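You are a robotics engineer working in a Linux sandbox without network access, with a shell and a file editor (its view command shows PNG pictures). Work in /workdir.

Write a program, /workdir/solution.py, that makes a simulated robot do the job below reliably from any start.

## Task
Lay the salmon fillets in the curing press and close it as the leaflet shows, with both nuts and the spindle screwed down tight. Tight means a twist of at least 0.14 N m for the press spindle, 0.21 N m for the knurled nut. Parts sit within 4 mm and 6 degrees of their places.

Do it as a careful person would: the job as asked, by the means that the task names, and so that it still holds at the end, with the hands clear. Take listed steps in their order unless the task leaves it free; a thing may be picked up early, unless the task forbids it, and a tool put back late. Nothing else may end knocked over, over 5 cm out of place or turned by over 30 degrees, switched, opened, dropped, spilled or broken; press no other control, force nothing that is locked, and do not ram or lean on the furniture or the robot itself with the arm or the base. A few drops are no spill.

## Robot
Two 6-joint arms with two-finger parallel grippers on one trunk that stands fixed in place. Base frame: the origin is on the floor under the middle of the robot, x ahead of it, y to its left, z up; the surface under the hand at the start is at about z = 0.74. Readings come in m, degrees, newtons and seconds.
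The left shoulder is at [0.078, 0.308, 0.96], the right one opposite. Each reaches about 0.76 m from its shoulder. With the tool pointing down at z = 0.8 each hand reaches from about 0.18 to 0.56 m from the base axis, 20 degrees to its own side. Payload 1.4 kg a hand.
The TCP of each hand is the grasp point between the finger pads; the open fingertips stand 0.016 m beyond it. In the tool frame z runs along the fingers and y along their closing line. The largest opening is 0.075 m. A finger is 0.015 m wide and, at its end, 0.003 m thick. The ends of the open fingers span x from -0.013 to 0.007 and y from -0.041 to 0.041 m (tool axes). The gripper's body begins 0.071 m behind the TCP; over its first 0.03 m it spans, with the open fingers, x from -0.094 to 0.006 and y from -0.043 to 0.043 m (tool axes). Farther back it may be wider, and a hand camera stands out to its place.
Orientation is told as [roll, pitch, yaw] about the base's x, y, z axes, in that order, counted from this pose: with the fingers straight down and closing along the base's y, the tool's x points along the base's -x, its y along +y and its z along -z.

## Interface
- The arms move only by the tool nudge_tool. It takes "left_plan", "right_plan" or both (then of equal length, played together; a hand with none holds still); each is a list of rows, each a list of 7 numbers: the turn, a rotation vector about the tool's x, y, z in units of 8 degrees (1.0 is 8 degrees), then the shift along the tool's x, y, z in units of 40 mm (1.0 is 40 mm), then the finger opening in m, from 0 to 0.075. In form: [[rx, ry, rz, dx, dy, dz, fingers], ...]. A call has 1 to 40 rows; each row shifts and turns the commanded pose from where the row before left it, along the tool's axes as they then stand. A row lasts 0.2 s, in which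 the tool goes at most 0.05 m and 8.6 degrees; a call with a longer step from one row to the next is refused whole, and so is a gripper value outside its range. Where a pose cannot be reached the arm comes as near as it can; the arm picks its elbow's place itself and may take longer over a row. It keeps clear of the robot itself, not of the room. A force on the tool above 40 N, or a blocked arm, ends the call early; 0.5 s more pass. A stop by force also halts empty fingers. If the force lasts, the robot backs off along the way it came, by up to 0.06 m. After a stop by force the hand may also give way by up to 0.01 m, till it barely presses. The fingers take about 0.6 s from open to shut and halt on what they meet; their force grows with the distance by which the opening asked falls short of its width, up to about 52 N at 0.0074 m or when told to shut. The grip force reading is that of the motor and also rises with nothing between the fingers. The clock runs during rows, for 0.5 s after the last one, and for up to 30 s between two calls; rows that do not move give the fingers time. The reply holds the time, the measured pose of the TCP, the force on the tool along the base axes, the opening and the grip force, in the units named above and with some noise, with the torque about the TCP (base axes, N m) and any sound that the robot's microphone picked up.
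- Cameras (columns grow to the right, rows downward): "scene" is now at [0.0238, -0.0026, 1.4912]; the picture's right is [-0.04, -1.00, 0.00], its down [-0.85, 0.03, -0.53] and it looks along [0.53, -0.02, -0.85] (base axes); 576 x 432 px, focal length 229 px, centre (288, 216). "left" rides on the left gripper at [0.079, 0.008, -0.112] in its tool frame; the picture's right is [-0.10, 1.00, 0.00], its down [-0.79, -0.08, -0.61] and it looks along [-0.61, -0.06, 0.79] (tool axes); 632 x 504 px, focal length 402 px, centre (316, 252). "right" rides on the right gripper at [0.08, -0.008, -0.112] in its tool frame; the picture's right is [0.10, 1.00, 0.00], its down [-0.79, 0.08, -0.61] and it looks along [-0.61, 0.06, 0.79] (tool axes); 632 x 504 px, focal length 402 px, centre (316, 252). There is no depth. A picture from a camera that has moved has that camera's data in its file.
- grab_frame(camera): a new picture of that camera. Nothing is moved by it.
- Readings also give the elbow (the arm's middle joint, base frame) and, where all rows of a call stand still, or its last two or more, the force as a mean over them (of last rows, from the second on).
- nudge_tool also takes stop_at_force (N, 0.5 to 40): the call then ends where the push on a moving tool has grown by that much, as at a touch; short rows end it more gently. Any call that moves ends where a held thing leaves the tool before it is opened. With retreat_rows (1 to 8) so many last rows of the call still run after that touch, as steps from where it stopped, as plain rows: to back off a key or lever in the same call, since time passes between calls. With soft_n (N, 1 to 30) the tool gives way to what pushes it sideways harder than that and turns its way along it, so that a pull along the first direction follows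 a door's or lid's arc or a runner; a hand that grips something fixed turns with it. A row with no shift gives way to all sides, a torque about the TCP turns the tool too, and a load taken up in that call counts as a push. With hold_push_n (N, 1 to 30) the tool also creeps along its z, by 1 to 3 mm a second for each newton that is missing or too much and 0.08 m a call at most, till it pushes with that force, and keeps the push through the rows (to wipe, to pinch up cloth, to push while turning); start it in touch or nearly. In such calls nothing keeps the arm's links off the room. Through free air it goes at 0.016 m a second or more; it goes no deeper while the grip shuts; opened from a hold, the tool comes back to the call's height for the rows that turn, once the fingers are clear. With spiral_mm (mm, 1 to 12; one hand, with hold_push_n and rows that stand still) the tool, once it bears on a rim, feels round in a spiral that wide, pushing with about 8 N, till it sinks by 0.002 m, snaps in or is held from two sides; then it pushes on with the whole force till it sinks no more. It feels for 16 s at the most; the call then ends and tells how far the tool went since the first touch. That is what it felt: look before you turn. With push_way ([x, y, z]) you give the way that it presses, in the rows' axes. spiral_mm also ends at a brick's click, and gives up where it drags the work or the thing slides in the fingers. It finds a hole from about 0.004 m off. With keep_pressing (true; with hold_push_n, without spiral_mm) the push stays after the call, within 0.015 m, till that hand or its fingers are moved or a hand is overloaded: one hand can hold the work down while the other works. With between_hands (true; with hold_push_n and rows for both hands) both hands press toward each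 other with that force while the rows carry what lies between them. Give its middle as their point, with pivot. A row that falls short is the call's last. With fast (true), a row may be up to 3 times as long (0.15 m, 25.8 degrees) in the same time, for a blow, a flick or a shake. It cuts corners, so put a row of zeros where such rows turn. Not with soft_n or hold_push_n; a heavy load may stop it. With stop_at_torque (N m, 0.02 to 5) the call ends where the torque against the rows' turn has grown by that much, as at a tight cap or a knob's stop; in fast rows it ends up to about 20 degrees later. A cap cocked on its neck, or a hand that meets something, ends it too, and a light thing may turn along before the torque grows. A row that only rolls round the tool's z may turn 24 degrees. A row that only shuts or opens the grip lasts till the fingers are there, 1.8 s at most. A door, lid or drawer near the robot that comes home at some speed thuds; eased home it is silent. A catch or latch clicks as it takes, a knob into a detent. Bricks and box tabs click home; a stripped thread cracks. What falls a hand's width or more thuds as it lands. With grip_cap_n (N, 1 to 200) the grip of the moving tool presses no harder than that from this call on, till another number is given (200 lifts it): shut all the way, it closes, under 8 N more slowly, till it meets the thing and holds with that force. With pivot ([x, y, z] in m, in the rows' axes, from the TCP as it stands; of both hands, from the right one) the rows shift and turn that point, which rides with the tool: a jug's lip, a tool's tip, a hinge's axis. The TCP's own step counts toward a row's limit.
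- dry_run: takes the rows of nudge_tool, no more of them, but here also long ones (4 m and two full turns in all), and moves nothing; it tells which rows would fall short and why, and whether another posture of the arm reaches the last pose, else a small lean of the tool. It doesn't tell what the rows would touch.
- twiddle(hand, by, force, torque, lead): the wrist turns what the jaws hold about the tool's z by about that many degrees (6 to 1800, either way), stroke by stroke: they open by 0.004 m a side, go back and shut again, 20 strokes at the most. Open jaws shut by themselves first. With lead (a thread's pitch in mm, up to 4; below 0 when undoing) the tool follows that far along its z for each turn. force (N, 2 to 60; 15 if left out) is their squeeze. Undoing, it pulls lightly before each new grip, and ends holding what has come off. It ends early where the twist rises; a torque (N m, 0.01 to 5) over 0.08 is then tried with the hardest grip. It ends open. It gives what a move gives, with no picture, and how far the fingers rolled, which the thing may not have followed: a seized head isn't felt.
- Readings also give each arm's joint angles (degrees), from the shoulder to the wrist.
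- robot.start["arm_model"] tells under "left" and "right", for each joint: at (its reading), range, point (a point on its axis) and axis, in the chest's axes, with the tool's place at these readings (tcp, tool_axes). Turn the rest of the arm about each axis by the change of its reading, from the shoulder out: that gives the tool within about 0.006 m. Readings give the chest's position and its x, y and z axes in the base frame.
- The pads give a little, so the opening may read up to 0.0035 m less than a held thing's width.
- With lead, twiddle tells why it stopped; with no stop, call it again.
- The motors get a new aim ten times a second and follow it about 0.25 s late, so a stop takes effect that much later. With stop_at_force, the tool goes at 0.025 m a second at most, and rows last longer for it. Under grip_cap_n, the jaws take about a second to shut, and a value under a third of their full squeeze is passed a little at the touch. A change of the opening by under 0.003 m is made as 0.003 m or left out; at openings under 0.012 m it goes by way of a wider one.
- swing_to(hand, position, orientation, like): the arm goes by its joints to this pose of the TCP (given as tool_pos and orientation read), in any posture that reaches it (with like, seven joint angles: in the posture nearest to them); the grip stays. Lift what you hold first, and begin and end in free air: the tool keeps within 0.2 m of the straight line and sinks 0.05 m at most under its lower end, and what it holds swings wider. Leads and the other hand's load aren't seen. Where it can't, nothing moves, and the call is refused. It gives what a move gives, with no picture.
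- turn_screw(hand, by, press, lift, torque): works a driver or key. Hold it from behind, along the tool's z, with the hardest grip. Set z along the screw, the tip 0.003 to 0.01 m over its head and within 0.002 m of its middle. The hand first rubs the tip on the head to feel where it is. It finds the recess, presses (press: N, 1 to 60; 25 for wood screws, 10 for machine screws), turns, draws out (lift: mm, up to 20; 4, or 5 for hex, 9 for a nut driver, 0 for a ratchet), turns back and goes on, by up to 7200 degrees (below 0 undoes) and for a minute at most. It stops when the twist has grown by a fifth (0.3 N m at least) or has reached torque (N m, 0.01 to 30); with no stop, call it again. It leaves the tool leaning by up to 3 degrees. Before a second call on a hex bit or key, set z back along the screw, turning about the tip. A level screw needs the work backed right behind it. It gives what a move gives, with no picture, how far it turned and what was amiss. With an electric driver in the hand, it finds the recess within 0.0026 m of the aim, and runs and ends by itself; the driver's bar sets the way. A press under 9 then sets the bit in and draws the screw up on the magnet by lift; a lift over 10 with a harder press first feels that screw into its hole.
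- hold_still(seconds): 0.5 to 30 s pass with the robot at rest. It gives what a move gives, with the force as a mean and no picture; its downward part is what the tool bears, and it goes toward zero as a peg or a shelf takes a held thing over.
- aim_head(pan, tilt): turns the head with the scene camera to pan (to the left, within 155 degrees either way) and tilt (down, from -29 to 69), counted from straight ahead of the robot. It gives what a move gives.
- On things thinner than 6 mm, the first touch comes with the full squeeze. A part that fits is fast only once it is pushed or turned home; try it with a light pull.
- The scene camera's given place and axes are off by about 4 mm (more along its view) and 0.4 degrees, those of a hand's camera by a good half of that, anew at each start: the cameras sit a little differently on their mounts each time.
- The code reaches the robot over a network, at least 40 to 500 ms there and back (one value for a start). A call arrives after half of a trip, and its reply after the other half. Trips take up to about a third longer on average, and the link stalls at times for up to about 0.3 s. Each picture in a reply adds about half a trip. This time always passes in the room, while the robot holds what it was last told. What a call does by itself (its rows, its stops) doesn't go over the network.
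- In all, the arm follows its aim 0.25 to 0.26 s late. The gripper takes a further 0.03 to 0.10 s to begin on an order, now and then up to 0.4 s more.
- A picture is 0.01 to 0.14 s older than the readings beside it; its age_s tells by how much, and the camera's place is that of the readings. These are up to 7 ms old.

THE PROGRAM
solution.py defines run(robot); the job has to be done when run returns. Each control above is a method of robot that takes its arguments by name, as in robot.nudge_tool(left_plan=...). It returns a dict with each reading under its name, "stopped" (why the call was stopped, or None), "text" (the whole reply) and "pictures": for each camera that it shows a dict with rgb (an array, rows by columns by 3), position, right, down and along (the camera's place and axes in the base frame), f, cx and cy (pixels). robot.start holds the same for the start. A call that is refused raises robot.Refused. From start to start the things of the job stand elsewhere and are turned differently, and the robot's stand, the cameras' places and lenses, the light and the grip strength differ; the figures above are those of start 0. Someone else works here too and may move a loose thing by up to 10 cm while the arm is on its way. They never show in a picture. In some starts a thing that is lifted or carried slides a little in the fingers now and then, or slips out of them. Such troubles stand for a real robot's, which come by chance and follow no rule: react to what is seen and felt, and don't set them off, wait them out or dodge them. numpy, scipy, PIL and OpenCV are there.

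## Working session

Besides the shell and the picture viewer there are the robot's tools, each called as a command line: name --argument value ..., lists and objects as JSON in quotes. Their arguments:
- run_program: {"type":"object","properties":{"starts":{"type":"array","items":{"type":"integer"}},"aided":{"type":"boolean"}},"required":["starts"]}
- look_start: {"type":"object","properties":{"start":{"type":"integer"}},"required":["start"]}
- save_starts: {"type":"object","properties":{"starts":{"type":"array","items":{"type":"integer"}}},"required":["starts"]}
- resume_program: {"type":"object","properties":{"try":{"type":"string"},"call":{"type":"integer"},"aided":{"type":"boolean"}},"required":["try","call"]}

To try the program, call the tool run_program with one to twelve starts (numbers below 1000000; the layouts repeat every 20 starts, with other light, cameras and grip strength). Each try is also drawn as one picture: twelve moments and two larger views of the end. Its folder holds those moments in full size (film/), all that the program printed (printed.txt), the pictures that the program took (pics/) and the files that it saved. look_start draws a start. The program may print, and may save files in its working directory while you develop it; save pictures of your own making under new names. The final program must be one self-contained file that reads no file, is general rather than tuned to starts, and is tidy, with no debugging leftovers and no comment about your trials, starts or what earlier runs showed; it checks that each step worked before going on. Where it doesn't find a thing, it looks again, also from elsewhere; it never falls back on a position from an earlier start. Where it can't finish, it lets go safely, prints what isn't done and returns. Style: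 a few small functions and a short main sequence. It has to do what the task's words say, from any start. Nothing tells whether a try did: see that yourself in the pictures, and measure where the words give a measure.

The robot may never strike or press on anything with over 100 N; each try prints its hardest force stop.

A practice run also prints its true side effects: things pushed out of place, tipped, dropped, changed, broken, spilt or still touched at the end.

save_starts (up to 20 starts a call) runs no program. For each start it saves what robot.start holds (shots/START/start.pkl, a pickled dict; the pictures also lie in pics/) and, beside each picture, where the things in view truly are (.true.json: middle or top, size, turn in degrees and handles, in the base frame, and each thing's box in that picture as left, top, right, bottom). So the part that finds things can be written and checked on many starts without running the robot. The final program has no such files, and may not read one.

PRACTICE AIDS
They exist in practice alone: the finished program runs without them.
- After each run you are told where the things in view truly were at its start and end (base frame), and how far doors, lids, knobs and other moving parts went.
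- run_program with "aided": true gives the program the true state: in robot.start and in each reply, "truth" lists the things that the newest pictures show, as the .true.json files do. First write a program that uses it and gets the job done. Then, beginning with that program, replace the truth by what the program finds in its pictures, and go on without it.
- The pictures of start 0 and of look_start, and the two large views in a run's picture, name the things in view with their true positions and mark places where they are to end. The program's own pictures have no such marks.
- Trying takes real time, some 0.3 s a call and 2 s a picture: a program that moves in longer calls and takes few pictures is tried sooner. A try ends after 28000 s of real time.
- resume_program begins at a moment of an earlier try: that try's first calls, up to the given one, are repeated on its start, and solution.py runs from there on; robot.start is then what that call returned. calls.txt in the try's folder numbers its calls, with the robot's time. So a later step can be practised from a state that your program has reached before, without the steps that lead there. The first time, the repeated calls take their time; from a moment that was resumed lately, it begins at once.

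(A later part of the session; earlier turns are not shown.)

```bash
cd /workdir && cat src/i_screw.py src/m_main.py dev.py x8.py
```

```text
# ---------------------------------------------------------------- screwing

def swing(arm, axis, tool, start, end, degrees=7, **options):
    """Swings the hand about a vertical axis, by so many degrees a row. Gives whether it came to the end."""
    path = [arm.joints(axis @ spin('z', a) @ tool) for a in np.linspace(start, end, 2 + int(abs(end - start) / 4))]
    return arm.follow([q for q in path if q is not None] or [arm.q], .03, bool(options), 1, degrees, **options)


def start_thread(cell, arm, seat):
    """Sets the load on its thread and turns it in, until it withstands a light pull."""
    thing = arm.load
    for aside in DITHER:
        arm.glide(seat(.004) @ inv(thing.place), .004)
        align(cell, arm, lambda: shift(*aside) @ seat(.004), .0007)
        wiggle = [(.0002 * i * np.cos(i), .0002 * i * np.sin(i), -.005 - .0004 * i) for i in range(8)]
        arm.creep(thing.place[:3, 3], [(0, 0, -.004), *wiggle, (0, 0, -.008)], True)
        cell.world.unsettle(cell.base, .7, .7)
        check_hold(cell, arm, True)
        axis = level(thing.pose, thing.pose[2, 3])
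        swing(arm, shift(z=-.002) @ axis, inv(axis) @ arm.tool, 0, -55, 5, stop_at_torque=.3)
        arm.creep(thing.place[:3, 3], [(0, 0, .005)], True)
        cell.world.unsettle(cell.base, 1, 1)
        check_hold(cell, arm, True)
        if (thing.pose - seat(0))[2, 3] < .0015:
            return arm.creep(thing.place[:3, 3], [(0, 0, -.001)], True)
    raise Trouble(f'the {thing.kind.name} does not catch its thread')


def widest_sweep(world, arms, thing, axis, travel):
    """The grip that can swing farthest round a screw, now and once that has sunk: the grip and its two end angles."""
    _, site, width, depth = SITES[thing.kind][0]
    best = (0, None)
    for arm, tilt in itertools.product(arms, range(0, 61, 10)):
        space, tool = Space(world, arm, thing), site @ grip_at(depth, tilt, 0)

        def clear(T):
            q = arm.joints(T)
            return strain(q) < 1.5 and space.clearances(q, width + .014).min() > 1.2
        good = [all(clear(shift(.003, 0, z) @ axis @ spin('z', a) @ tool) for z in (.015, -travel)) for a in range(0, 360, 10)]
        runs = [list(run) for ok, run in itertools.groupby(range(-360, 360, 10), lambda a: good[a // 10]) if ok]
        for run in runs:
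            if (worth := min(run[-1] - run[0], 200) - tilt / 3) > best[0]:
                best = worth, (Grip(0, arm, site, tool, width, None, width + .014), run[-1], run[0])
    if best[1] is None:
        raise Trouble(f'the {thing.kind.name} cannot be turned')
    return best[1]


# ---------------------------------------------------------------- the job

class Task:
    """A part's seat on its support (mm), the height over it at which the part enters, and the twist that it needs.
    A screw's seat is where its thread begins."""

    def __init__(self, kind, support, x, y, z, turn=0, entry=0, torque=0):
        self.kind, self.support, self.seat = kind, support, shift(x / 1000, y / 1000, z / 1000) @ spin('z', turn)
        self.entry, self.hover, self.torque, self.thing = entry / 1000, max(entry + 15, 30) / 1000, torque, None

    def goal(self):
        return self.support.pose @ self.seat

    def met_by(self, thing, slack=0.):
        off = inv(self.goal()) @ thing.pose
        height = max(off[2, 3], 0) if self.torque else abs(off[2, 3])
        turn = wrap(heading(off[:3, 0]), 180) * (self.kind.period == 180)
        return norm(off[:2, 3]) < .0025 + slack and height < .0025 + slack and abs(turn) < 4 and lean(off) < 4.5


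def leaflet(cell):
    """The leaflet's steps, each with its parts."""
    base, plate = cell.base, cell.stock[STOCK.index(PLATE)]
    return [[Task(DISH, base, 0, 0, 24, entry=6)], [Task(RACK, base, 0, 0, 28, entry=32)],
            [Task(FILLET, base, 46, 0, 36, 90), Task(FILLET, base, -46, 0, 36, 90), Task(SACHET, base, 0, 0, 36, 90)],
            [Task(kind, base, x, y, 62) for kind, x, y in
             ((CUCUMBER, 46, -23), (LEMON, -46, -23), (LEMON, 46, 23), (CUCUMBER, -46, 23))],
            [Task(PLATE, base, 0, 0, 72, entry=14)], [Task(CAP, plate, 0, 0, 16, entry=10)],
            [Task(BEAM, base, 0, 0, 128.2, entry=36)],
            [Task(COLLAR, base, end * STUD_X, 0, 148.2, entry=16) for end in ENDS],
            [Task(NUT, base, end * STUD_X, 0, 164, torque=.21) for end in ENDS],
            [Task(SPINDLE, base, 0, 0, 148.2, torque=.14)]]


def advance(cell, thing, task):
    """Puts the thing in its place, or if no grip allows that, somewhere handier."""
    world, pose = cell.world, thing.pose
    if grip := choose(world, thing, pose, placings(world, cell.arms, thing, pose, task)):
        take(cell, thing, grip)
        put(cell, grip.arm, task)
    elif grip := choose(world, thing, pose, grips(cell.arms, thing.kind, pose, True)):
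        take(cell, thing, grip)
        set_down(cell, grip.arm, task)
    else:
        draw(cell, thing)


def install(cell, task):
    """Works at a part until a look shows it in its place."""
    if task.thing and task.met_by(task.thing, .0012):
        return
    if task.thing:
        cell.world.hand_over(task.thing, None, task.thing.pose, spread(1, 1))
        task.thing = None
    for attempt in range(14):
        try:
            empty_hands(cell, task)
            thing = cell.locate(task.kind, task.goal()[:3, 3])
            inspect(cell, thing)
            if task.met_by(thing, min(.0002 * attempt, .001)):
                task.thing = thing
                return cell.world.hand_over(thing, cell.base, thing.pose, spread(.5, .5))
            advance(cell, thing, task)
        except Trouble as trouble:
            print(f'{task.kind.name}: {trouble}')
    raise Trouble(f'the {task.kind.name} is not in its place')


# ======================= DEV HARNESS (not part of the final program)
import copyreg, pickle, os, time, traceback, glob, sys, types
np.set_printoptions(precision=1, suppress=True, linewidth=200)
KINDS = {k.name: k for k in list(globals().values()) if isinstance(k, Kind)}
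class _Save(pickle.Pickler):
    def persistent_id(s, o):
        if isinstance(o, Kind): return ('kind', o.name)
        if isinstance(o, Spy): return ('robot', 0)
        if isinstance(o, Sight): return ('none', 0)
        if isinstance(o, type) and globals().get(o.__name__) is o and o.__module__ == Kind.__module__: return ('class', o.__name__)
class _Load(pickle.Unpickler):
    def persistent_load(s, p): return {'kind': lambda n: KINDS[n], 'robot': lambda n: SPY, 'none': lambda n: None, 'class': lambda n: globals()[n]}[p[0]](p[1])
SPY = None
def log(*a):
    with open('log.txt', 'a') as f: print(f'[{SPY.calls:3d} {SPY.time:6.1f}]', *a, file=f)
class Spy:
    def __init__(s, r): s.r, s.calls, s.time, s.start, s.Refused, s.truth, s.reply, s.n = r, 0, r.start.get('time', 0), r.start, r.Refused, None, r.start, 0
    def __getattr__(s, name):
        def call(**kw):
            s.calls += 1
            r = getattr(s.r, name)(**kw); s.time = r.get('time', s.time); s.truth = r.get('truth') if name == 'grab_frame' else s.truth
            if name != 'grab_frame': s.reply = r
            for x in r.get('truth') or []:
                if x['name'] == 'press base':
                    now = (*x['centre'], x['yaw'])
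                    if s.__dict__.get('was', now) != now: log('   BASE MOVED', name, now)
                    s.was = now
            with open('calls_full.txt', 'a') as f: print(s.calls, name, {k: (len(v) if k.endswith('plan') else v) for k, v in kw.items()}, '\n   ', r['text'].replace('\n', ' | ')[:1500], file=f)
            extra = [l for l in r['text'].split('\n') if not l.startswith(('time', 'left_', 'right_', 'chest', 'head', 'left joints', 'right joints', 'stops so far'))] if name != 'grab_frame' else []
            if extra: log('   !', name, ' | '.join(extra)[:300])
            return r
        return call
def short(t): return t.kind.name.replace('press ', '').replace(' slice', '').split()[-1][:6]
def verr(cell, t):
    """error against the truth, relative to the base, mm"""
    T = SPY.truth or []; out = ''
    for x in T:
        if x['name'] == 'press base': cell.tbase = x
    if not hasattr(cell, 'tbase'): return ''
    b = cell.tbase; B = shift(b['centre'][0], b['centre'][1], TABLE) @ spin('z', b['yaw']); E = cell.base.pose
    if (B[:3, 0] @ E[:3, 0]) < 0: B = B @ spin('z', 180)
    c = apply(B @ inv(E) @ t.pose, [0, 0, t.kind.height / 2]); d = [(c - x['centre'], x) for x in T if x['name'] == t.kind.name]
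    if not d: return ''
    e, x = min(d, key=lambda a: norm(a[0]))
    return f"err{(e * 1000).round(0)} tilt {lean(t.pose):.0f}/{x['tilt']}"
FOCUS = [None]
_look = Cell.look
def look(cell, arm, sought=None):
    t0 = time.process_time(); r = _look(cell, arm, sought); v = cell.last; SPY.n += 1
    im = cv2.resize(v.rgb[..., ::-1], None, fx=2, fy=2, interpolation=cv2.INTER_CUBIC)
    for t in cell.world.things:
        for u in v.project(apply(t.pose, v.outline(t, cell.world.things)[0])):
            cv2.circle(im, tuple(int(a) for a in np.round(u * 2 + .5)), 1, (0, 255, 0) if r.get(t, 0) > .55 else (0, 0, 255), -1)
    cv2.imwrite(f'd{SPY.calls:04d}.jpg', im)
    f = arm.load or arm.other.load or sought or FOCUS[0]
    log('look', arm.name[0], f'{time.process_time() - t0:.1f}s', f'w{arm.width * 1000:.1f}', *([short(f), f'{r.get(f, -1):.2f}', verr(cell, f)] if f else []),
        *(['inhand', f.place[:3, 3] * 1000] if f and f.held else []), *(['off', offset(TASK[0], f)] if f and TASK[0] and TASK[0].kind is f.kind and offset(TASK[0], f) else []), '| low:', *[f'{short(t)}{s:.1f}' for t, s in r.items() if s < .55])
    return r
Cell.look = look
_trim = Arm.trim
def trim(arm, goal, points, within):
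    m = lambda: f"{arm.miss(goal, points).mean(0) * 1000 * [1, 1, 2]}{norm(arm.miss(goal, points), axis=1).max() * 1000:.1f}"
    c = SPY.calls; a = m(); _trim(arm, goal, points, within)
    if SPY.calls > c: log('trim', a, '->', m(), SPY.calls - c, 'calls')
Arm.trim = trim
_take = take
def take(cell, thing, grip):
    FOCUS[0] = thing; G = inv(grip.site) @ grip.tool
    log('TAKE', short(thing), thing.pose[:3, 3] * 1000, grip.arm.name, 'ROUGH' * (grip.final is None), f'cost {grip.cost:.1f} tilt {np.degrees(np.arctan2(-G[2, 0], -G[2, 2])):.0f} swing {np.degrees(np.arcsin(G[0, 1])):.0f} open {grip.opening * 1000:.0f} at', grip.site[:3, 3] * 1000)
    return _take(cell, thing, grip)
_creep = Arm.creep
def creep(arm, point, moves, touch=False):
    a = apply(arm.tool, point); f = arm.force; _creep(arm, point, moves, touch)
    log('creep', np.array(moves[-1]) * 1000, 'went', (apply(arm.tool, point) - a) * 1000, 'F', f, '->', arm.force)
Arm.creep = creep
_print = print
def print(*a, **k):
    if 'file' in k: return _print(*a, **k)
    log('PRINT', *a)
_pull = choose_pull
def choose_pull(world, arms, thing):
    FOCUS[0] = thing; t0 = time.process_time(); r = _pull(world, arms, thing)
    log('PULL', short(thing), thing.pose[:3, 3] * 1000, r[0].name, 'catch', r[1][:3, 3] * 1000, 'q', r[0].joints(r[1]), 'legs', *[l[:2] * 1000 for l in r[2]], f'{time.process_time() - t0:.0f}s'); return r
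_spot = free_spot
def free_spot(world, arm, task):
    t0 = time.process_time(); T = _spot(world, arm, task); log('SPOT', T[:3, 3] * 1000, round(heading(T[:3, 2 if lean(T) > 45 else 0])), f'{time.process_time() - t0:.0f}s'); return T
TASK = [None]
def offset(task, thing):
    off = inv(task.goal()) @ thing.pose
    return f'{off[:3, 3] * 1000} turn {wrap(heading(off[:3, 0]), thing.kind.period or 1):.1f} lean {lean(off):.1f}' if norm(off[:3, 3]) < .07 else ''
_met = Task.met_by
def met_by(task, thing, slack=0.):
    r = _met(task, thing, slack); TASK[0] = task
    if offset(task, thing): log('SEATED' if r else 'NOT SEATED', short(thing), offset(task, thing))
    return r
Task.met_by = met_by
def steps(cell, which):
    for i in which:
        if i in cell.done: continue
        layer = cell.layers[i]
        for task in layer * 2:
            was = task.thing; install(cell, task)
            if was is None: snap(cell, f'{i} {task.kind.name}')
        cell.done.add(i)
def begin(robot):
    if SPY.time > 5: return restore()
    cell = Cell(robot); cell.survey(); cell.done = set(); cell.layers = leaflet(cell); snap(cell, 'survey'); return cell
_bv = way_to_view
def way_to_view(world, arm, thing):
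    t0 = time.process_time(); r = _bv(world, arm, thing)
    if not thing.held: FOCUS[0] = thing
    if r is None: log('NO VIEW'); return r
    d = (arm.true_pose(r[-1][0][-1]) @ arm.mount)[:3, 3] - thing.pose[:3, 3]; log('view', arm.name[0], short(thing), f'dist {norm(d):.2f} az {heading(d):.0f} el {np.degrees(np.arcsin(d[2] / norm(d))):.0f} {time.process_time() - t0:.0f}s'); return r
def start_no(): return int(os.getcwd().split('_start')[-1])
def torque(arm): return np.array(SPY.reply[arm.name + '_wrist_torque'])
def jt(arm):
    L = arm.links(arm.q); f = force(arm); return arm.axes(L).T @ np.r_[f, torque(arm) + np.cross(L[6][:3, 3], f)]
def force(arm): return np.array(SPY.reply[arm.name + '_force'])
def snap(cell, tag):
    SPY.hold_still(seconds=.5)
    with open(f'snap_{SPY.time:.1f}.pkl', 'wb') as f: _Save(f).dump((cell, SPY.calls))
    log('SNAP', tag)
def restore():
    """the cell of the snapshot taken at the time at which this try begins"""
    s = os.getcwd().split('_start')[-1]
    files = sorted(glob.glob(f'/workdir/runs/*_start{s}/snap_*.pkl'), key=lambda f: (abs(float(f.split('snap_')[1][:-4]) - SPY.time) // .3, -os.path.getmtime(f)))
    with open(files[0], 'rb') as f: cell, SPY.calls = _Load(f).load()
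    log('RESTORED', files[0]); return cell
def run(robot):
    global SPY
    SPY = Spy(robot)
    try: experiment(SPY)
    except Exception: log(traceback.format_exc()); _print(traceback.format_exc()[-150:])
    log('END cpu', round(time.process_time()))
def tru(name, p):
    T = [x for x in SPY.reply.get('truth') or [] if x['name'] == name]
    if not T: return ''
    x = min(T, key=lambda x: norm(np.array(x['centre']) - p)); return f"TRUE {x['centre']} yaw {x['yaw']} tilt {x['tilt']}"
def state(cell, arm, thing, axis, tool, tag):
    T = inv(axis) @ arm.tool @ inv(tool); m = arm.torque + np.cross(arm.tool[:3, 3] - axis[:3, 3], arm.force)
    log(tag, 'at', T[:3, 3] * 1000, 'az', round(heading(T[:3, 0]), 1), 'F', arm.force, f'Mz {m[2]:.3f} ({arm.torque[2]:.2f})', 'dev', arm.aim - arm.q, f'w{arm.width * 1000:.1f}', tru(thing.kind.name, axis[:3, 3]))
    return m[2], heading(T[:3, 0])
def tighten(cell, task, cap=20):
    thing, world = task.thing, cell.world; TASK[0] = task; FOCUS[0] = thing
    def axis(): return shift(z=(thing.pose - task.goal())[2, 3]) @ task.goal()
    grip, start, end = widest_sweep(world, cell.arms, thing, axis(), .007 if thing.kind is NUT else .046)
    arm, tool = grip.arm, grip.tool
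    if thing.kind is SPINDLE: end = start - (start - end) // 60 * 60
    log('SWEEP', arm.name, start, end, 'tilt', lean(tool))
    cell.go(arm, above(arm, axis() @ spin('z', start) @ tool, HOVER), grip.opening)
    cell.look(arm); arm.glide(axis() @ spin('z', start) @ tool)
    for k in range(150):
        world.belief.widen(thing, spread((0, 0, 1), (0, 0, 10))); world.unsettle(cell.base, .5, .5)
        cell.look(arm); A = axis()
        arm.trim(A @ spin('z', start) @ tool, FINGERTIPS, .002)
        arm.jaws(0, grip_cap_n=cap); state(cell, arm, thing, A, tool, 'shut')
        near = thing.kind is NUT and (A - task.goal())[2, 3] < -.0052
        done = swing(arm, A, tool, start, end, 3 if near else 7, stop_at_torque=.2)
        m, now = state(cell, arm, thing, A, tool, f'stroke {k} {done}')
        now = start - (start - now + 20) % 360 + 20
        if not done or m > .16:
            snap(cell, 'stopped')
            for j in range(8):
                swing(arm, A, tool, now, now - 2 - j, 1, stop_at_torque=1); m, _ = state(cell, arm, thing, A, tool, f'more {j}')
                if m > .4: break
            cell.look(arm)
        arm.let_go(grip.opening)
        if m > .25: rise(arm); cell.look(arm); return
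        swing(arm, A, tool, now, start)
def experiment(robot):
    cell = begin(robot)
    if start_no() in (3, 4, 7): return steps(cell, range(6))
    steps(cell, (6, 7, 8))
    for task in cell.layers[8]: tighten(cell, task); snap(cell, 'tight')
```

```bash
cd /workdir && cat src/b_see.py; cat mock.py; ls; ls runs | tail -30
```

```text
# ---------------------------------------------------------------- what is believed, and how surely

class Belief:
    """The joint covariance of everything that is estimated. Each node corrects itself by a slice of the state."""

    def __init__(self):
        self.nodes, self.cov = [], np.zeros((0, 0))

    def add(self, node, sigma):
        node.at = np.arange(len(sigma)) + len(self.cov)
        self.cov = np.pad(self.cov, (0, len(sigma)))
        self.nodes.append(node)
        self.loosen(node.at, sigma)

    def loosen(self, at, sigma, keep=0.):
        """Keeps only a share of what is known about these states."""
        self.cov[at] *= keep
        self.cov[:, at] *= keep
        self.cov[at, at] += (1 - keep ** 2) * np.square(sigma)

    def reset(self, node, sigma, axes=np.eye(3)):
        """Forgets what was known of a pose; its doubt is now sigma along these axes."""
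        self.loosen(node.at, np.zeros(6))
        A = adjoint(frame(axes))
        self.cov[np.ix_(node.at, node.at)] = A @ np.diag(sigma ** 2) @ A.T

    def widen(self, node, sigma):
        self.cov[node.at, node.at] += sigma ** 2

    def fuse(self, H, info, evidence):
        gain = self.cov @ H.T @ inv(np.eye(6) + info @ H @ self.cov @ H.T)
        step = gain @ evidence
        for node in self.nodes:
            node.correct(step[node.at])
        self.cov -= gain @ info @ H @ self.cov
        self.cov = (self.cov + self.cov.T) / 2


class Thing:
    """A part. Its place counts from its carrier: the hand that holds it, or the base once it is in the press."""

    def __init__(self, kind, place=shift(z=-1)):
        self.kind, self.place, self.carrier = kind, place, None

    @property
    def held(self):
        return isinstance(self.carrier, Chain)

    @property
    def pose(self):
        return self.carrier.pose @ self.place if self.carrier else self.place

    def sensitivity(self):
        return adjoint(self.pose)

    def correct(self, step):
        self.place = self.place @ twist(step)


class Head:
    """The scene camera."""
    SIGMA = spread((4, 4, 7), .4)

    def __init__(self, belief):
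        self.name, self.error, self.told, self.white = 'scene', np.zeros(6), np.eye(4), None
        belief.add(self, self.SIGMA)

    @property
    def camera(self):
        return self.told @ twist(self.error)

    def take_place(self, told):
        self.told = told

    def sensitivity(self):
        return adjoint(self.camera)

    def correct(self, step):
        self.error += step


# ---------------------------------------------------------------- pictures

# The share of an outline that lies on edges, the error of its pose, and what the picture tells of that error.
Fit = collections.namedtuple('Fit', 'share error info evidence')


class Sight:
    """What the camera of an arm or of the head has in view."""

    def __init__(self, picture, owner):
        self.owner, self.f, self.centre = owner, picture['f'], np.array([picture['cx'], picture['cy']]) - .5
        self.free = np.pad(np.ones(np.array(picture['rgb'].shape[:2]) - 6, np.uint8), 3)

    def pixels(self, points):
        """Where points in the camera's frame show."""
        return points[..., :2] / np.maximum(points[..., 2:], .01) * self.f + self.centre

    def project(self, points):
        """Where points of the room show."""
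        return self.pixels(apply(inv(self.owner.camera), points))

    def sample(self, image, pixels):
        x, y = (np.clip(np.round(pixels[..., i]).astype(int), 0, image.shape[1 - i] - 1) for i in (0, 1))
        return image[y, x]

    def cover(self, points):
        """Masks a convex body, given in the camera's frame."""
        hull = cv2.convexHull(np.round(self.pixels(points)).astype(np.int32))
        cv2.fillConvexPoly(self.free, hull, 0)
        cv2.polylines(self.free, [hull], True, 0, 6)

    def visible(self, points, things):
        """Which points of the room are in plain view."""
        camera = self.owner.camera
        local = apply(inv(camera), points)
        k = np.flatnonzero((local[:, 2] > .03) & (self.sample(self.free, self.pixels(local)) > 0))
        for thing in things:
            if len(k):
                back = inv(thing.pose)
                k = k[~thing.kind.hides(apply(back, camera[:3, 3]), apply(back, points[k]))]
        return k

    def outline(self, thing, things):
        """The thing's edge points in view and their directions, in its own frame."""
        pose, rows = thing.pose, thing.kind.edges
        C = inv(self.owner.camera) @ pose
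        points, along, n1, n2 = (rows[:, i:i + 3] for i in (0, 3, 6, 9))
        rays = inv(C)[:3, 3] - points
        first, second = (rays * n1).sum(1) > 0, (rays * n2).sum(1) > 0
        out = np.where((first == second)[:, None], n1 + n2, np.cross(along, rays))
        out *= (np.sign((out * (n1 + n2)).sum(1)) / (norm(out, axis=1) + 1e-9))[:, None]
        points = points + out * rows[:, 13:]
        k = np.flatnonzero(np.where(rows[:, 12] > 0, first != second, first | second))
        cells = np.round(self.pixels(apply(C, points[k])) / 2.5).astype(int) @ [1, 9999]
        k = k[np.unique(cells, return_index=True)[1]]
        if thing.kind is SPINDLE:
            k = k[~thing.kind.hides(inv(C)[:3, 3], (points + .0025 * out - rays)[k])]
        k = k[self.visible(apply(pose, points[k]), [t for t in things if t is not thing or not rows[0, 12]])]
        return points[k], along[k]

    def trace(self, points, along, C):
        """Pixels, normals, and how the edges move along their normals as the thing shifts and turns."""
        local = apply(C, points)
        pixels = self.pixels(local)
        tangent = self.pixels(local + 1e-4 * along @ C[:3, :3].T) - pixels
        n = tangent[:, ::-1] * [1, -1] / (norm(tangent, axis=1, keepdims=True) + 1e-9)
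        g = self.f / local[:, 2:] * np.c_[n, -(n * local[:, :2]).sum(1) / local[:, 2]] @ C[:3, :3]
        return pixels, n, np.c_[g, np.cross(points, g)]

    def promise(self, thing, things):
        """What a picture from here would tell of the thing's pose."""
        points, along = self.outline(thing, things)
        J = self.trace(points, along, inv(self.owner.camera) @ thing.pose)[2]
        return J.T @ J * self.trust(thing, len(points))

    def trust(self, thing, count):
        """The weight of an outline point. Neighbours err alike, so many of them tell no more than a dozen."""
        blur = thing.kind.rough / 1000 * self.f / norm(thing.pose[:3, 3] - self.owner.camera[:3, 3])
        return 12 / max(count, 40) / (.1 + blur ** 2)


class View(Sight):
    """A picture."""

    def __init__(self, picture, owner):
        super().__init__(picture, owner)
        self.rgb, self.tints = picture['rgb'], None
        U, _, V = np.linalg.svd(np.c_[picture['right'], picture['down'], picture['along']])
        owner.take_place(frame(U @ V, picture['position']))
        smooth = cv2.GaussianBlur(self.rgb.astype(np.float32) + 25, (0, 0), .8)
        grey = smooth.mean(2, keepdims=True)
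        self.image = grey + 2 * (smooth - grey)
        gx, gy = (cv2.Sobel(self.image, cv2.CV_32F, *o, scale=.125) / grey for o in ((1, 0), (0, 1)))
        xx, xy, yy = (gx * gx).mean(2), (gx * gy).mean(2), (gy * gy).mean(2)
        size = np.sqrt(xx + yy) + 1e-6
        self.grain = np.dstack([xx - yy, 2 * xy]) / (size * (size + .03))[..., None]

    def blank(self, image, things):
        """The image with the hand and these things wiped out."""
        image = image * self.free
        for thing in things:
            local = apply(inv(self.owner.camera) @ thing.pose, skin_of(thing.kind.body, .02))
            if (local[:, 2] > .03).any():
                cv2.fillConvexPoly(image, cv2.convexHull(self.pixels(local[local[:, 2] > .03]).round().astype(np.int32)), 0)
        return image

    def edges(self, pixels, n, reach):
        """The offset along n to the likeliest edge, and its contrast."""
        d = np.arange(-reach - 1, reach + 1.01, .5)
        line = pixels[:, None] + n[:, None] * d[:, None]
        profile = sum(cv2.remap(self.image, (line + o * n[:, None, ::-1] * [1, -1]).astype(np.float32), None,
                                cv2.INTER_LINEAR, borderMode=cv2.BORDER_REPLICATE) for o in (-1, 0, 1))
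        slope = np.sqrt(((profile[:, 2:] - profile[:, :-2]) ** 2).mean(2))
        peak = (slope[:, 1:-1] >= slope[:, 2:]) & (slope[:, 1:-1] > slope[:, :-2])
        contrast = peak * slope[:, 1:-1] / profile[:, 2:-2].mean(2)
        i, j = np.arange(len(n)), (np.sqrt(contrast) * np.exp(-(d[2:-2] / reach) ** 2)).argmax(1)
        a, b, c = slope[i, j], slope[i, j + 1], slope[i, j + 2]
        offset = d[j + 2] + .25 * (a - c) / np.minimum(a - 2 * b + c, -1e-9) * peak[i, j]
        return offset, contrast[i, j] * self.sample(self.free, pixels)

    def slide(self, points, along, C, cov, reach):
        """Tries likely poses and shifts in the picture; gives the pixels where the outline lies best on edges."""
        grain = cv2.GaussianBlur(self.grain * self.free[..., None], (0, 0), .8 + reach / 40)
        grain = np.pad(grain, ((reach, reach), (reach, reach), (0, 0)))
        middle = self.pixels(apply(C, points)).mean(0)
        far = np.hypot(*np.ogrid[-reach:reach + 1, -reach:reach + 1]) / reach
        draws = np.random.default_rng(0).multivariate_normal(np.zeros(6), cov, min(reach, 40), check_valid='ignore')
        best = (-np.inf, None)
        for error in [np.zeros(6), *draws]:
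            pixels, n, _ = self.trace(points, along, C @ twist(error))
            pixels += middle - pixels.mean(0)
            k = np.flatnonzero(self.sample(self.free, pixels))[::1 + len(n) // 150]
            score = np.zeros(far.shape)
            for (x, y), (a, b) in zip(np.round(pixels[k]).astype(int), n[k]):
                score += grain[y:y + 2 * reach + 1, x:x + 2 * reach + 1] @ np.float32([a * a - b * b, 2 * a * b])
            score = score / (len(k) + 1) - .06 * far ** 2
            if score.max() > best[0]:
                best = score.max(), pixels + np.unravel_index(score.argmax(), score.shape)[::-1] - reach
        return best[1]

    def refine(self, points, along, C, prior, error, reaches):
        """Draws the outline onto the nearest edges."""
        for reach in reaches:
            pixels, n, J = self.trace(points, along, C @ twist(error))
            offset, contrast = self.edges(pixels, n, reach)
            weight = np.minimum(contrast / .06, 1) ** 2 / (1 + (offset / (.4 * reach)) ** 2) ** 2
            info = J.T @ (J * weight[:, None])
            evidence = J.T @ (weight * offset) + info @ error
            error = solve(info + prior, evidence)
        return Fit(np.mean(np.minimum(contrast / .03, 1) ** 2 * (abs(offset) < 1.2)), error, info, evidence)

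    def fit(self, points, along, C, cov):
        """Fits an outline whose pose C is off by cov, from where it is and from where it slides to."""
        prior, error = inv(cov), np.zeros(6)
        J = self.trace(points, along, C)[2]
        doubt = np.sqrt(((J @ cov) * J).sum(1).max())
        reaches = (8, 8, 6, 5, 4, 3, 3, 2, 2)[0 if doubt > 8 else 3 if doubt > 3 else 5:]
        fits = [self.refine(points, along, C, prior, error, reaches)]
        if doubt > 1.2 and fits[0].share < .93:
            goal = self.slide(points, along, C, cov, int(min(3 * doubt + 2, 90)))
            for _ in range(3):
                pixels, n, J = self.trace(points, along, C @ twist(error))
                error = error + solve(J.T @ J + prior, J.T @ ((goal - pixels) * n).sum(1) - prior @ error)
            fits.append(self.refine(points, along, C, prior, error, reaches))
        return max(fits, key=lambda fit: fit.share - .003 * fit.error @ prior @ fit.error)
"""smoke test: solution.py (dev build) on an ideal robot with blind looks"""
import sys, os, pickle, copyreg, numpy as np
os.makedirs('/tmp/mock_start%s' % sys.argv[1], exist_ok=True)
src = open('/workdir/solution.py').read(); exec(compile(src, 'solution.py', 'exec'))
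def kind_named(n): return KINDS[n]
R = pickle.load(open('/workdir/surv.pkl', 'rb')); w, V, C, T = R[int(sys.argv[2]) if len(sys.argv) > 2 else 2]
os.chdir('/tmp/mock_start%s' % sys.argv[1]); open('log.txt', 'w')
class Fake:
    Refused = KeyError
    def __init__(s):
        s.T = {n: hand_pose((.22, .48 * k, 1.03), 48 * k, 10) for n, k in (('left', 1), ('right', -1))}; s.w = dict(left=OPEN, right=OPEN); s.t = 0; s.start = s.reply()
    def reply(s):
        r = dict(time=s.t, stopped=None, text='', pictures={n: dict(C[n].sample, position=(s.T[n] @ MOUNTS[n])[:3, 3], right=(s.T[n] @ MOUNTS[n])[:3, 0], down=(s.T[n] @ MOUNTS[n])[:3, 1], along=(s.T[n] @ MOUNTS[n])[:3, 2]) for n in s.T})
        for n, T in s.T.items():
            r.update({n + '_tool_pos': T[:3, 3], n + '_orientation': Rotation.from_matrix((T @ DOWNWARD)[:3, :3]).as_euler('xyz', degrees=True), n + '_width': s.w[n], n + '_force': [0, 0, 0], n + '_wrist_torque': [0, 0, .3 * (s.t % 100 < 20)]})
        return r
    def nudge_tool(s, **k):
        for n in s.T:
            for row in k.get(n + '_plan', []):
                assert norm(row[:3]) * 8 < 8.6 and norm(row[3:6]) * .04 < .05 and 0 <= row[6] <= .075, row
                s.T[n] = s.T[n] @ twist(np.r_[np.array(row[3:6]) * .04, np.radians(np.array(row[:3]) * 8)]); s.t += .2
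                s.w[n] = row[6] or .03
        s.t += .6; return s.reply()
    def grab_frame(s, camera): return s.reply()
    def hold_still(s, seconds): return s.reply()
def survey(cell):
    pool = list(w.things)
    for t in cell.stock:
        o = next((o for o in pool if o.kind.name == t.kind.name), None)
        if o: pool.remove(o); cell.world.lay(t, o.place, 1, 1); cell.world.things.append(t)
    cell.world.grid = w.grid; cell.world.rim = cv2.convexHull(np.float32(w.grid[:, :2]))
Cell.survey = survey; Arm.PLAY = Arm.PLAY * 0
World.review = lambda s, view: {t: .9 for t in s.things}
def find(s, view, thing, near=None): s.things += [thing] * (thing not in s.things); return True
World.find = find
cv2.imwrite = lambda *a: 0
run(Fake())
base.py
build.sh
calib.pkl
dev.py
dims.py
ed.py
finger.pkl
kin.py
lib.py
m.sh
main0.py
mock.py
mont.py
mount.pkl
o1.txt
o2.txt
pics
runs
shots
solution.py
src
src_v1
src_v2
src_v3
start0
surv.pkl
t1.py
t10.py
t11.py
t12.py
t13.py
t14.py
t15.py
t16.py
t17.py
t18.py
t19.py
t2.py
t20.py
t21.py
t22.py
t23.py
t24.py
t26.py
t27.py
t28.py
t29.py
t3.py
t30.py
t4.py
t5.py
t6.py
t7.py
t8.py
t9.py
tr.py
vis.py
x1.py
x2.py
x3.py
x4.py
x5.py
x6.py
x7.py
x8.py
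x9.py
015_start0
015_start5
016_start0
016_start5
016_start9
017_start0
018_start0
018_start5
018_start9
019_start0
019_start1
019_start13
019_start2
019_start5
019_start9
020_start0
020_start12
020_start5
021_start10
021_start11
021_start3
021_start4
021_start7
021_start8
022_start10
022_start3
022_start4
022_start8
023_start0
023_start27
```

View /workdir/start0/pics/000_scene.png

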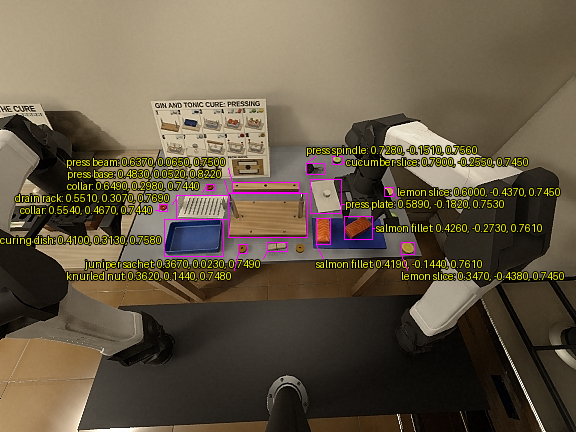

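```bash
cd /workdir && cut -c1-220 runs/022_start8/log.txt | tail -90
```

```text
[830 1462.0] more 2 at [-1.3  1.   0.1] az -133.8 F [-3.5 -7.6  0.1] Mz 0.160 (0.11) dev [-0.   0.7 -1.   0.4  0.7  1.2] w28.3 
[831 1465.4] more 3 at [-1.4  0.9  0.4] az -135.2 F [-0.1 -2.3  1.1] Mz 0.022 (0.01) dev [-0.1  0.   0.2 -0.7  0.2  0.5] w28.3 
[832 1469.4] more 4 at [-1.6  0.9  0.7] az -136.3 F [-5.3 -8.2 -2.1] Mz 0.115 (0.06) dev [-0.   0.3 -0.2 -0.4  0.5  0.5] w27.6 
[833 1473.2] more 5 at [-0.8  0.9  1.1] az -136.9 F [-3.7 -8.3 -2.8] Mz 0.235 (0.18) dev [-0.1 -0.4  1.1 -1.1  0.3  0.9] w27.3 
[834 1477.4] more 6 at [-0.6  0.8  1.6] az -137.6 F [-4.1 -7.6 -4. ] Mz 0.253 (0.20) dev [-0.2  0.6 -0.6  0.1  0.4  1.3] w27.3 
[835 1481.2]    BASE MOVED nudge_tool (0.514, 0.082, 0.822, -86.0)
[835 1481.2] more 7 at [-1.   1.1  1.5] az -135.7 F [-4.7 -6.  -2.4] Mz 0.226 (0.18) dev [-0.   0.1  0.5 -0.7  0.7  1.3] w27.3 
[836 1481.2] look r 0.2s w27.3 nut 0.95  off [-0.1 -0.1 -6.6] turn -0.5 lean 0.4 | low:
[839 1489.1]    BASE MOVED nudge_tool (0.514, 0.081, 0.822, -86.0)
[840 1489.1] look r 0.3s w44.4 nut 0.97  off [-0.1 -0.1 -6.9] turn 0.4 lean 0.4 | low:
[842 1492.6] trim [-0.7 -2.1 -1.9]2.6 -> [-1.3 -0.3 -0.4]1.4 2 calls
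[843 1494.7] shut at [0.5 0.1 0.7] az 0.7 F [5.1 1.7 4.3] Mz -0.022 (-0.05) dev [-0.4  0.5  0.1 -0.4 -0.5 -0.3] w27.6 
[844 1497.0]    ! nudge_tool stopped in row 5 (right hand): the torque grew by the amount asked; the commanded pose is now the measured one
[844 1497.0] stroke 14 False at [0.7 0.2 0.8] az -8.3 F [-8.1  0.7 -3.9] Mz -0.203 (-0.16) dev [0. 0. 0. 0. 0. 0.] w27.3 
[845 1498.1] SNAP stopped
[846 1499.7] more 0 at [0.9 0.1 0.9] az -9.1 F [ 6.7 -0.4  3.5] Mz 0.296 (0.26) dev [ 0.  -0.3  0.5 -1.8  1.7  2.2] w27.3 
[847 1502.3] more 1 at [1.4 0.2 0.4] az -10.2 F [ 2.2 -0.4  2.1] Mz 0.251 (0.24) dev [-0.  -0.3  0.4 -1.5  1.8  1.9] w27.3 
[848 1504.5] more 2 at [1.7 0.4 0.8] az -10.8 F [5.4 0.  1.8] Mz 0.395 (0.37) dev [ 0.  -0.3  0.3 -1.4  2.1  2.3] w27.3 
[849 1507.1] more 3 at [1.6 0.5 0.5] az -11.8 F [ 4.9 -0.4  2.1] Mz 0.413 (0.39) dev [ 0.  -0.3  0.4 -1.6  2.   2.4] w27.3 
[850 1507.1] look r 0.2s w27.3 nut 0.92  off [-0.1 -0.1 -6.8] turn 0.4 lean 0.4 | low:
[854 1511.7] look r 0.3s w44.4 nut 1.00  off [-0.2 -0.1 -6.9] turn -0.1 lean 0.4 | low:
[855 1513.1] SNAP tight
[855 1513.1] SWEEP left -10 -200 tilt 169.99999999999997
[858 1522.3] look l 0.3s w44.1 nut 0.95  off [-0.4 -0.5 -1.3] turn 0.3 lean 1.4 | low: dish0.5
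[860 1524.9] look l 0.2s w44.1 nut 0.98  off [-0.5 -0.5 -1.1] turn 0.0 lean 1.4 | low: dish0.5
[861 1527.4] shut at [ 0.5 -0.7 -0.7] az -9.9 F [-8.4  0.9 -0.6] Mz -0.070 (-0.06) dev [-0.   0.4  0.2 -0.2  0.5  1.1] w29.0 
[862 1538.1]    BASE MOVED nudge_tool (0.514, 0.082, 0.822, -86.0)
[862 1538.1] stroke 0 True at [-1.1  2.3 -0.8] az 160.4 F [ 0.7  1.4 -0.2] Mz 0.058 (0.06) dev [ 0.   0.4 -0.1  0.7 -0.4 -0.2] w29.0 
[866 1546.9] look l 0.2s w44.1 nut 0.96  off [-0.5 -0.5 -1.6] turn -0.1 lean 1.4 | low: dish0.5
[868 1550.3] trim [ 0.   1.  -5.9]3.4 -> [ 0.3 -0.9  1. ]1.1 2 calls
[869 1552.4] shut at [-0.8 -0.3 -0.8] az -10.5 F [-0.1  0.8  4.5] Mz -0.020 (-0.02) dev [-0.2  0.5 -0.2  0.4 -0.   0.4] w29.4 
[870 1559.4] stroke 1 True at [-1.1  0.4 -0.8] az 160.0 F [-2.2  1.  -2.7] Mz 0.082 (0.08) dev [ 0.   0.3 -0.8  0.7 -0.1 -0.5] w29.4 
[874 1568.2] look l 0.2s w44.4 nut 0.96  off [-0.5 -0.5 -1.9] turn 0.4 lean 1.4 | low:
[876 1571.7] trim [1.3 1.2 2. ]2.4 -> [0.4 0.5 2. ]1.4 2 calls
[877 1574.0] shut at [-1.   0.1 -4.3] az -10.4 F [-1.2 -0.7  0.3] Mz -0.013 (-0.01) dev [-0.1  0.7 -1.5  1.6 -0.1  0.3] w29.0 
[878 1582.8] stroke 2 True at [-0.8  0.2 -3. ] az 159.6 F [ 9.1 -1.8 -0.4] Mz 0.081 (0.09) dev [-0.1  0.3 -1.   0.8 -0.1 -0. ] w28.3 
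[882 1591.8] look l 0.2s w44.4 nut 0.98  off [-0.6 -0.4 -2.7] turn 0.5 lean 1.3 | low: dish0.5
[890 1604.7] trim [ 1.9  1.2 -5.7]4.0 -> [ 6.5 -1.   2.8]6.9 8 calls
[891 1607.2] shut at [ 1.1  1.7 -4.6] az -10.1 F [-3.1  0.3  0. ] Mz 0.008 (0.01) dev [-0.1  1.4 -2.7  2.9 -0.2  0.1] w27.6 
[892 1614.3] stroke 3 True at [-0.1  2.9 -5.3] az 159.7 F [-6.4  0.3 -0.1] Mz 0.109 (0.10) dev [-0.   0.7 -1.6  1.6  0.1 -0.1] w27.6 
[896 1623.4] look l 0.2s w44.4 nut 0.95  off [-0.6 -0.4 -3.2] turn 0.1 lean 1.3 | low:
[904 1636.4] trim [1.2 1.  1.6]2.1 -> [5.2 0.5 2.7]5.7 8 calls
[905 1638.5]    BASE MOVED nudge_tool (0.513, 0.082, 0.822, -86.0)
[905 1638.5] shut at [-1.6  1.2 -3.7] az -10.6 F [ 6.6 -0.1  3.4] Mz -0.009 (-0.03) dev [-0.1  0.8 -1.6  2.  -0.1  0.1] w28.7 
[906 1645.6] stroke 4 True at [ 1.2  1.1 -4.5] az 160.0 F [ 5.3 -1.4  4.9] Mz 0.035 (0.05) dev [-0.   1.  -1.9  1.5 -0.  -0.3] w27.6 
[910 1654.6] look l 0.2s w44.4 nut 0.95  off [-0.6 -0.4 -3.7] turn -0.2 lean 1.3 | low: dish0.5
[918 1667.6] trim [ 1.7 -0.8  2.2]2.5 -> [ 5.9 -0.1  2.4]6.4 8 calls
[919 1669.6] shut at [-0.9  1.7 -2.8] az -10.7 F [-5.3  1.6 -1.2] Mz 0.024 (0.04) dev [ 0.1  0.6 -1.9  2.5 -0.1  0.3] w28.7 
[920 1676.2] stroke 5 True at [-0.4  2.1 -5.2] az 159.6 F [ 7.5 -1.4  4.8] Mz 0.074 (0.08) dev [ 0.   1.4 -2.8  2.5 -0.1 -0.1] w27.6 
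[924 1684.7] look l 0.2s w43.4 nut 0.93  off [-0.7 -0.4 -4.1] turn -0.5 lean 1.3 | low:
[932 1697.6] trim [1.8 0.9 6.2]4.0 -> [ 2.7 -1.   2.6]3.3 8 calls
[933 1699.8] shut at [-0.4  0.4 -3. ] az -10.6 F [-3.   1.2  0. ] Mz -0.016 (-0.01) dev [-0.1  0.7 -1.6  1.8 -0.   0.2] w28.7 
[934 1706.8] stroke 6 True at [-0.1  1.8 -4.4] az 159.8 F [-6.2  0.7  0.1] Mz 0.088 (0.08) dev [ 0.   0.9 -1.9  1.9 -0.1 -0.3] w27.6 
[938 1715.6] look l 0.2s w44.4 nut 0.94  off [-0.7 -0.4 -4.7] turn -0.3 lean 1.3 | low:
[946 1728.5] trim [ 3.4 -0.3  8.5]5.7 -> [ 5.4 -0.8  6.4]6.4 8 calls
[947 1730.6] shut at [-0.2  0.9 -6.2] az -10.5 F [-6.3  1.5 -0.2] Mz -0.032 (-0.02) dev [ 0.2  0.9 -2.4  3.2 -0.   0.4] w29.0 
[948 1737.6] stroke 7 True at [-0.7  2.6 -6. ] az 159.5 F [-4.8  1.5  0.2] Mz 0.072 (0.07) dev [ 0.2  1.  -2.6  3.   0.3  0. ] w27.6 
[952 1746.4] look l 0.2s w44.4 nut 0.97  off [-0.8 -0.4 -5.5] turn 0.2 lean 1.3 | low: dish0.5
[960 1760.3]    BASE MOVED nudge_tool (0.512, 0.083, 0.822, -86.0)
[960 1760.3] trim [ 2.2 -0.1  5.2]3.7 -> [ 8.3 -2.4  8. ]9.6 8 calls
[961 1762.7]    BASE MOVED nudge_tool (0.512, 0.083, 0.822, -85.0)
[961 1762.7] shut at [ 0.5  2.  -6.6] az -10.5 F [0.7 1.  0.3] Mz -0.033 (-0.03) dev [ 0.   0.8 -3.1  4.9  0.1  0.3] w29.0 
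[963 1777.7] stroke 8 True at [-1.2  4.6 -8.4] az 159.5 F [ 7.6 -1.9  3.6] Mz 0.085 (0.08) dev [ 0.2  1.  -2.8  4.2  0.6 -0. ] w27.6 
[967 1786.9] look l 0.2s w43.7 nut 0.97  off [-0.8 -0.4 -5.9] turn -0.1 lean 1.3 | low:
[975 1800.8] trim [ 1.3 -1.1  5.1]3.2 -> [ 8.  -1.9  6.7]9.1 8 calls
[976 1803.0]    BASE MOVED nudge_tool (0.511, 0.083, 0.822, -85.0)
[976 1803.0] shut at [ 1.3  1.8 -8.3] az -10.5 F [-0.5  0.2  0.1] Mz -0.041 (-0.04) dev [ 0.3  1.  -3.   4.9  0.1  0.2] w28.7 
[978 1818.1] stroke 9 True at [ 8.   0.6 -6.6] az 158.9 F [7.  1.6 0.2] Mz -0.044 (0.02) dev [ 0.6  0.9 -2.3  3.6 -1.7  0.8] w28.0 
[982 1826.9] look l 0.2s w43.7 nut 0.97  off [-0.9 -0.4 -6.2] turn 0.1 lean 1.2 | low:
[990 1839.9] trim [ 1.5 -2.1  3.9]3.4 -> [ 7.1 -2.   6.5]8.4 8 calls
[991 1841.9] shut at [ 1.   1.7 -6.7] az -11.0 F [ 1.9 -0.9  1.5] Mz 0.063 (0.06) dev [ 0.5  0.8 -2.3  3.4  0.2  0.6] w29.4 
[992 1848.9]    BASE MOVED nudge_tool (0.51, 0.084, 0.822, -84.0)
[992 1848.9]    ! nudge_tool stopped in row 28 (left hand): the held thing left the tool; the commanded pose is now the measured one
[992 1848.9] Traceback (most recent call last):
  File "solution.py", line 1846, in run
    try: experiment(SPY)
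         ~~~~~~~~~~^^^^^
  File "solution.py", line 1888, in experiment
    for task in cell.layers[8]: tighten(cell, task); snap(cell, 'tight')
                                ~~~~~~~^^^^^^^^^^^^
  File "solution.py", line 1872, in tighten
    done = swing(arm, A, tool, start, end, 3 if near else 7, stop_at_torque=.2)
  File "solution.py", line 1604, in swing
    return arm.follow([q for q in path if q is not None] or [arm.q], .03, bool(options), 1, degrees, **options)
           ~~~~~~~~~~^^^^^^^^^^^^^^^^^^^^^^^^^^^^^^^^^^^^^^^^^^^^^^^^^^^^^^^^^^^^^^^^^^^^^^^^^^^^^^^^^^^^^^^^^^
  File "solution.py", line 896, in follow
    raise Trouble(f'the {self.name} arm was stopped: {stopped}')
<run_path>.Trouble: the left arm was stopped: stopped in row 28 (left hand): the held thing left the tool; the commanded pose is now the measured one

[992 1848.9] END cpu 129
```

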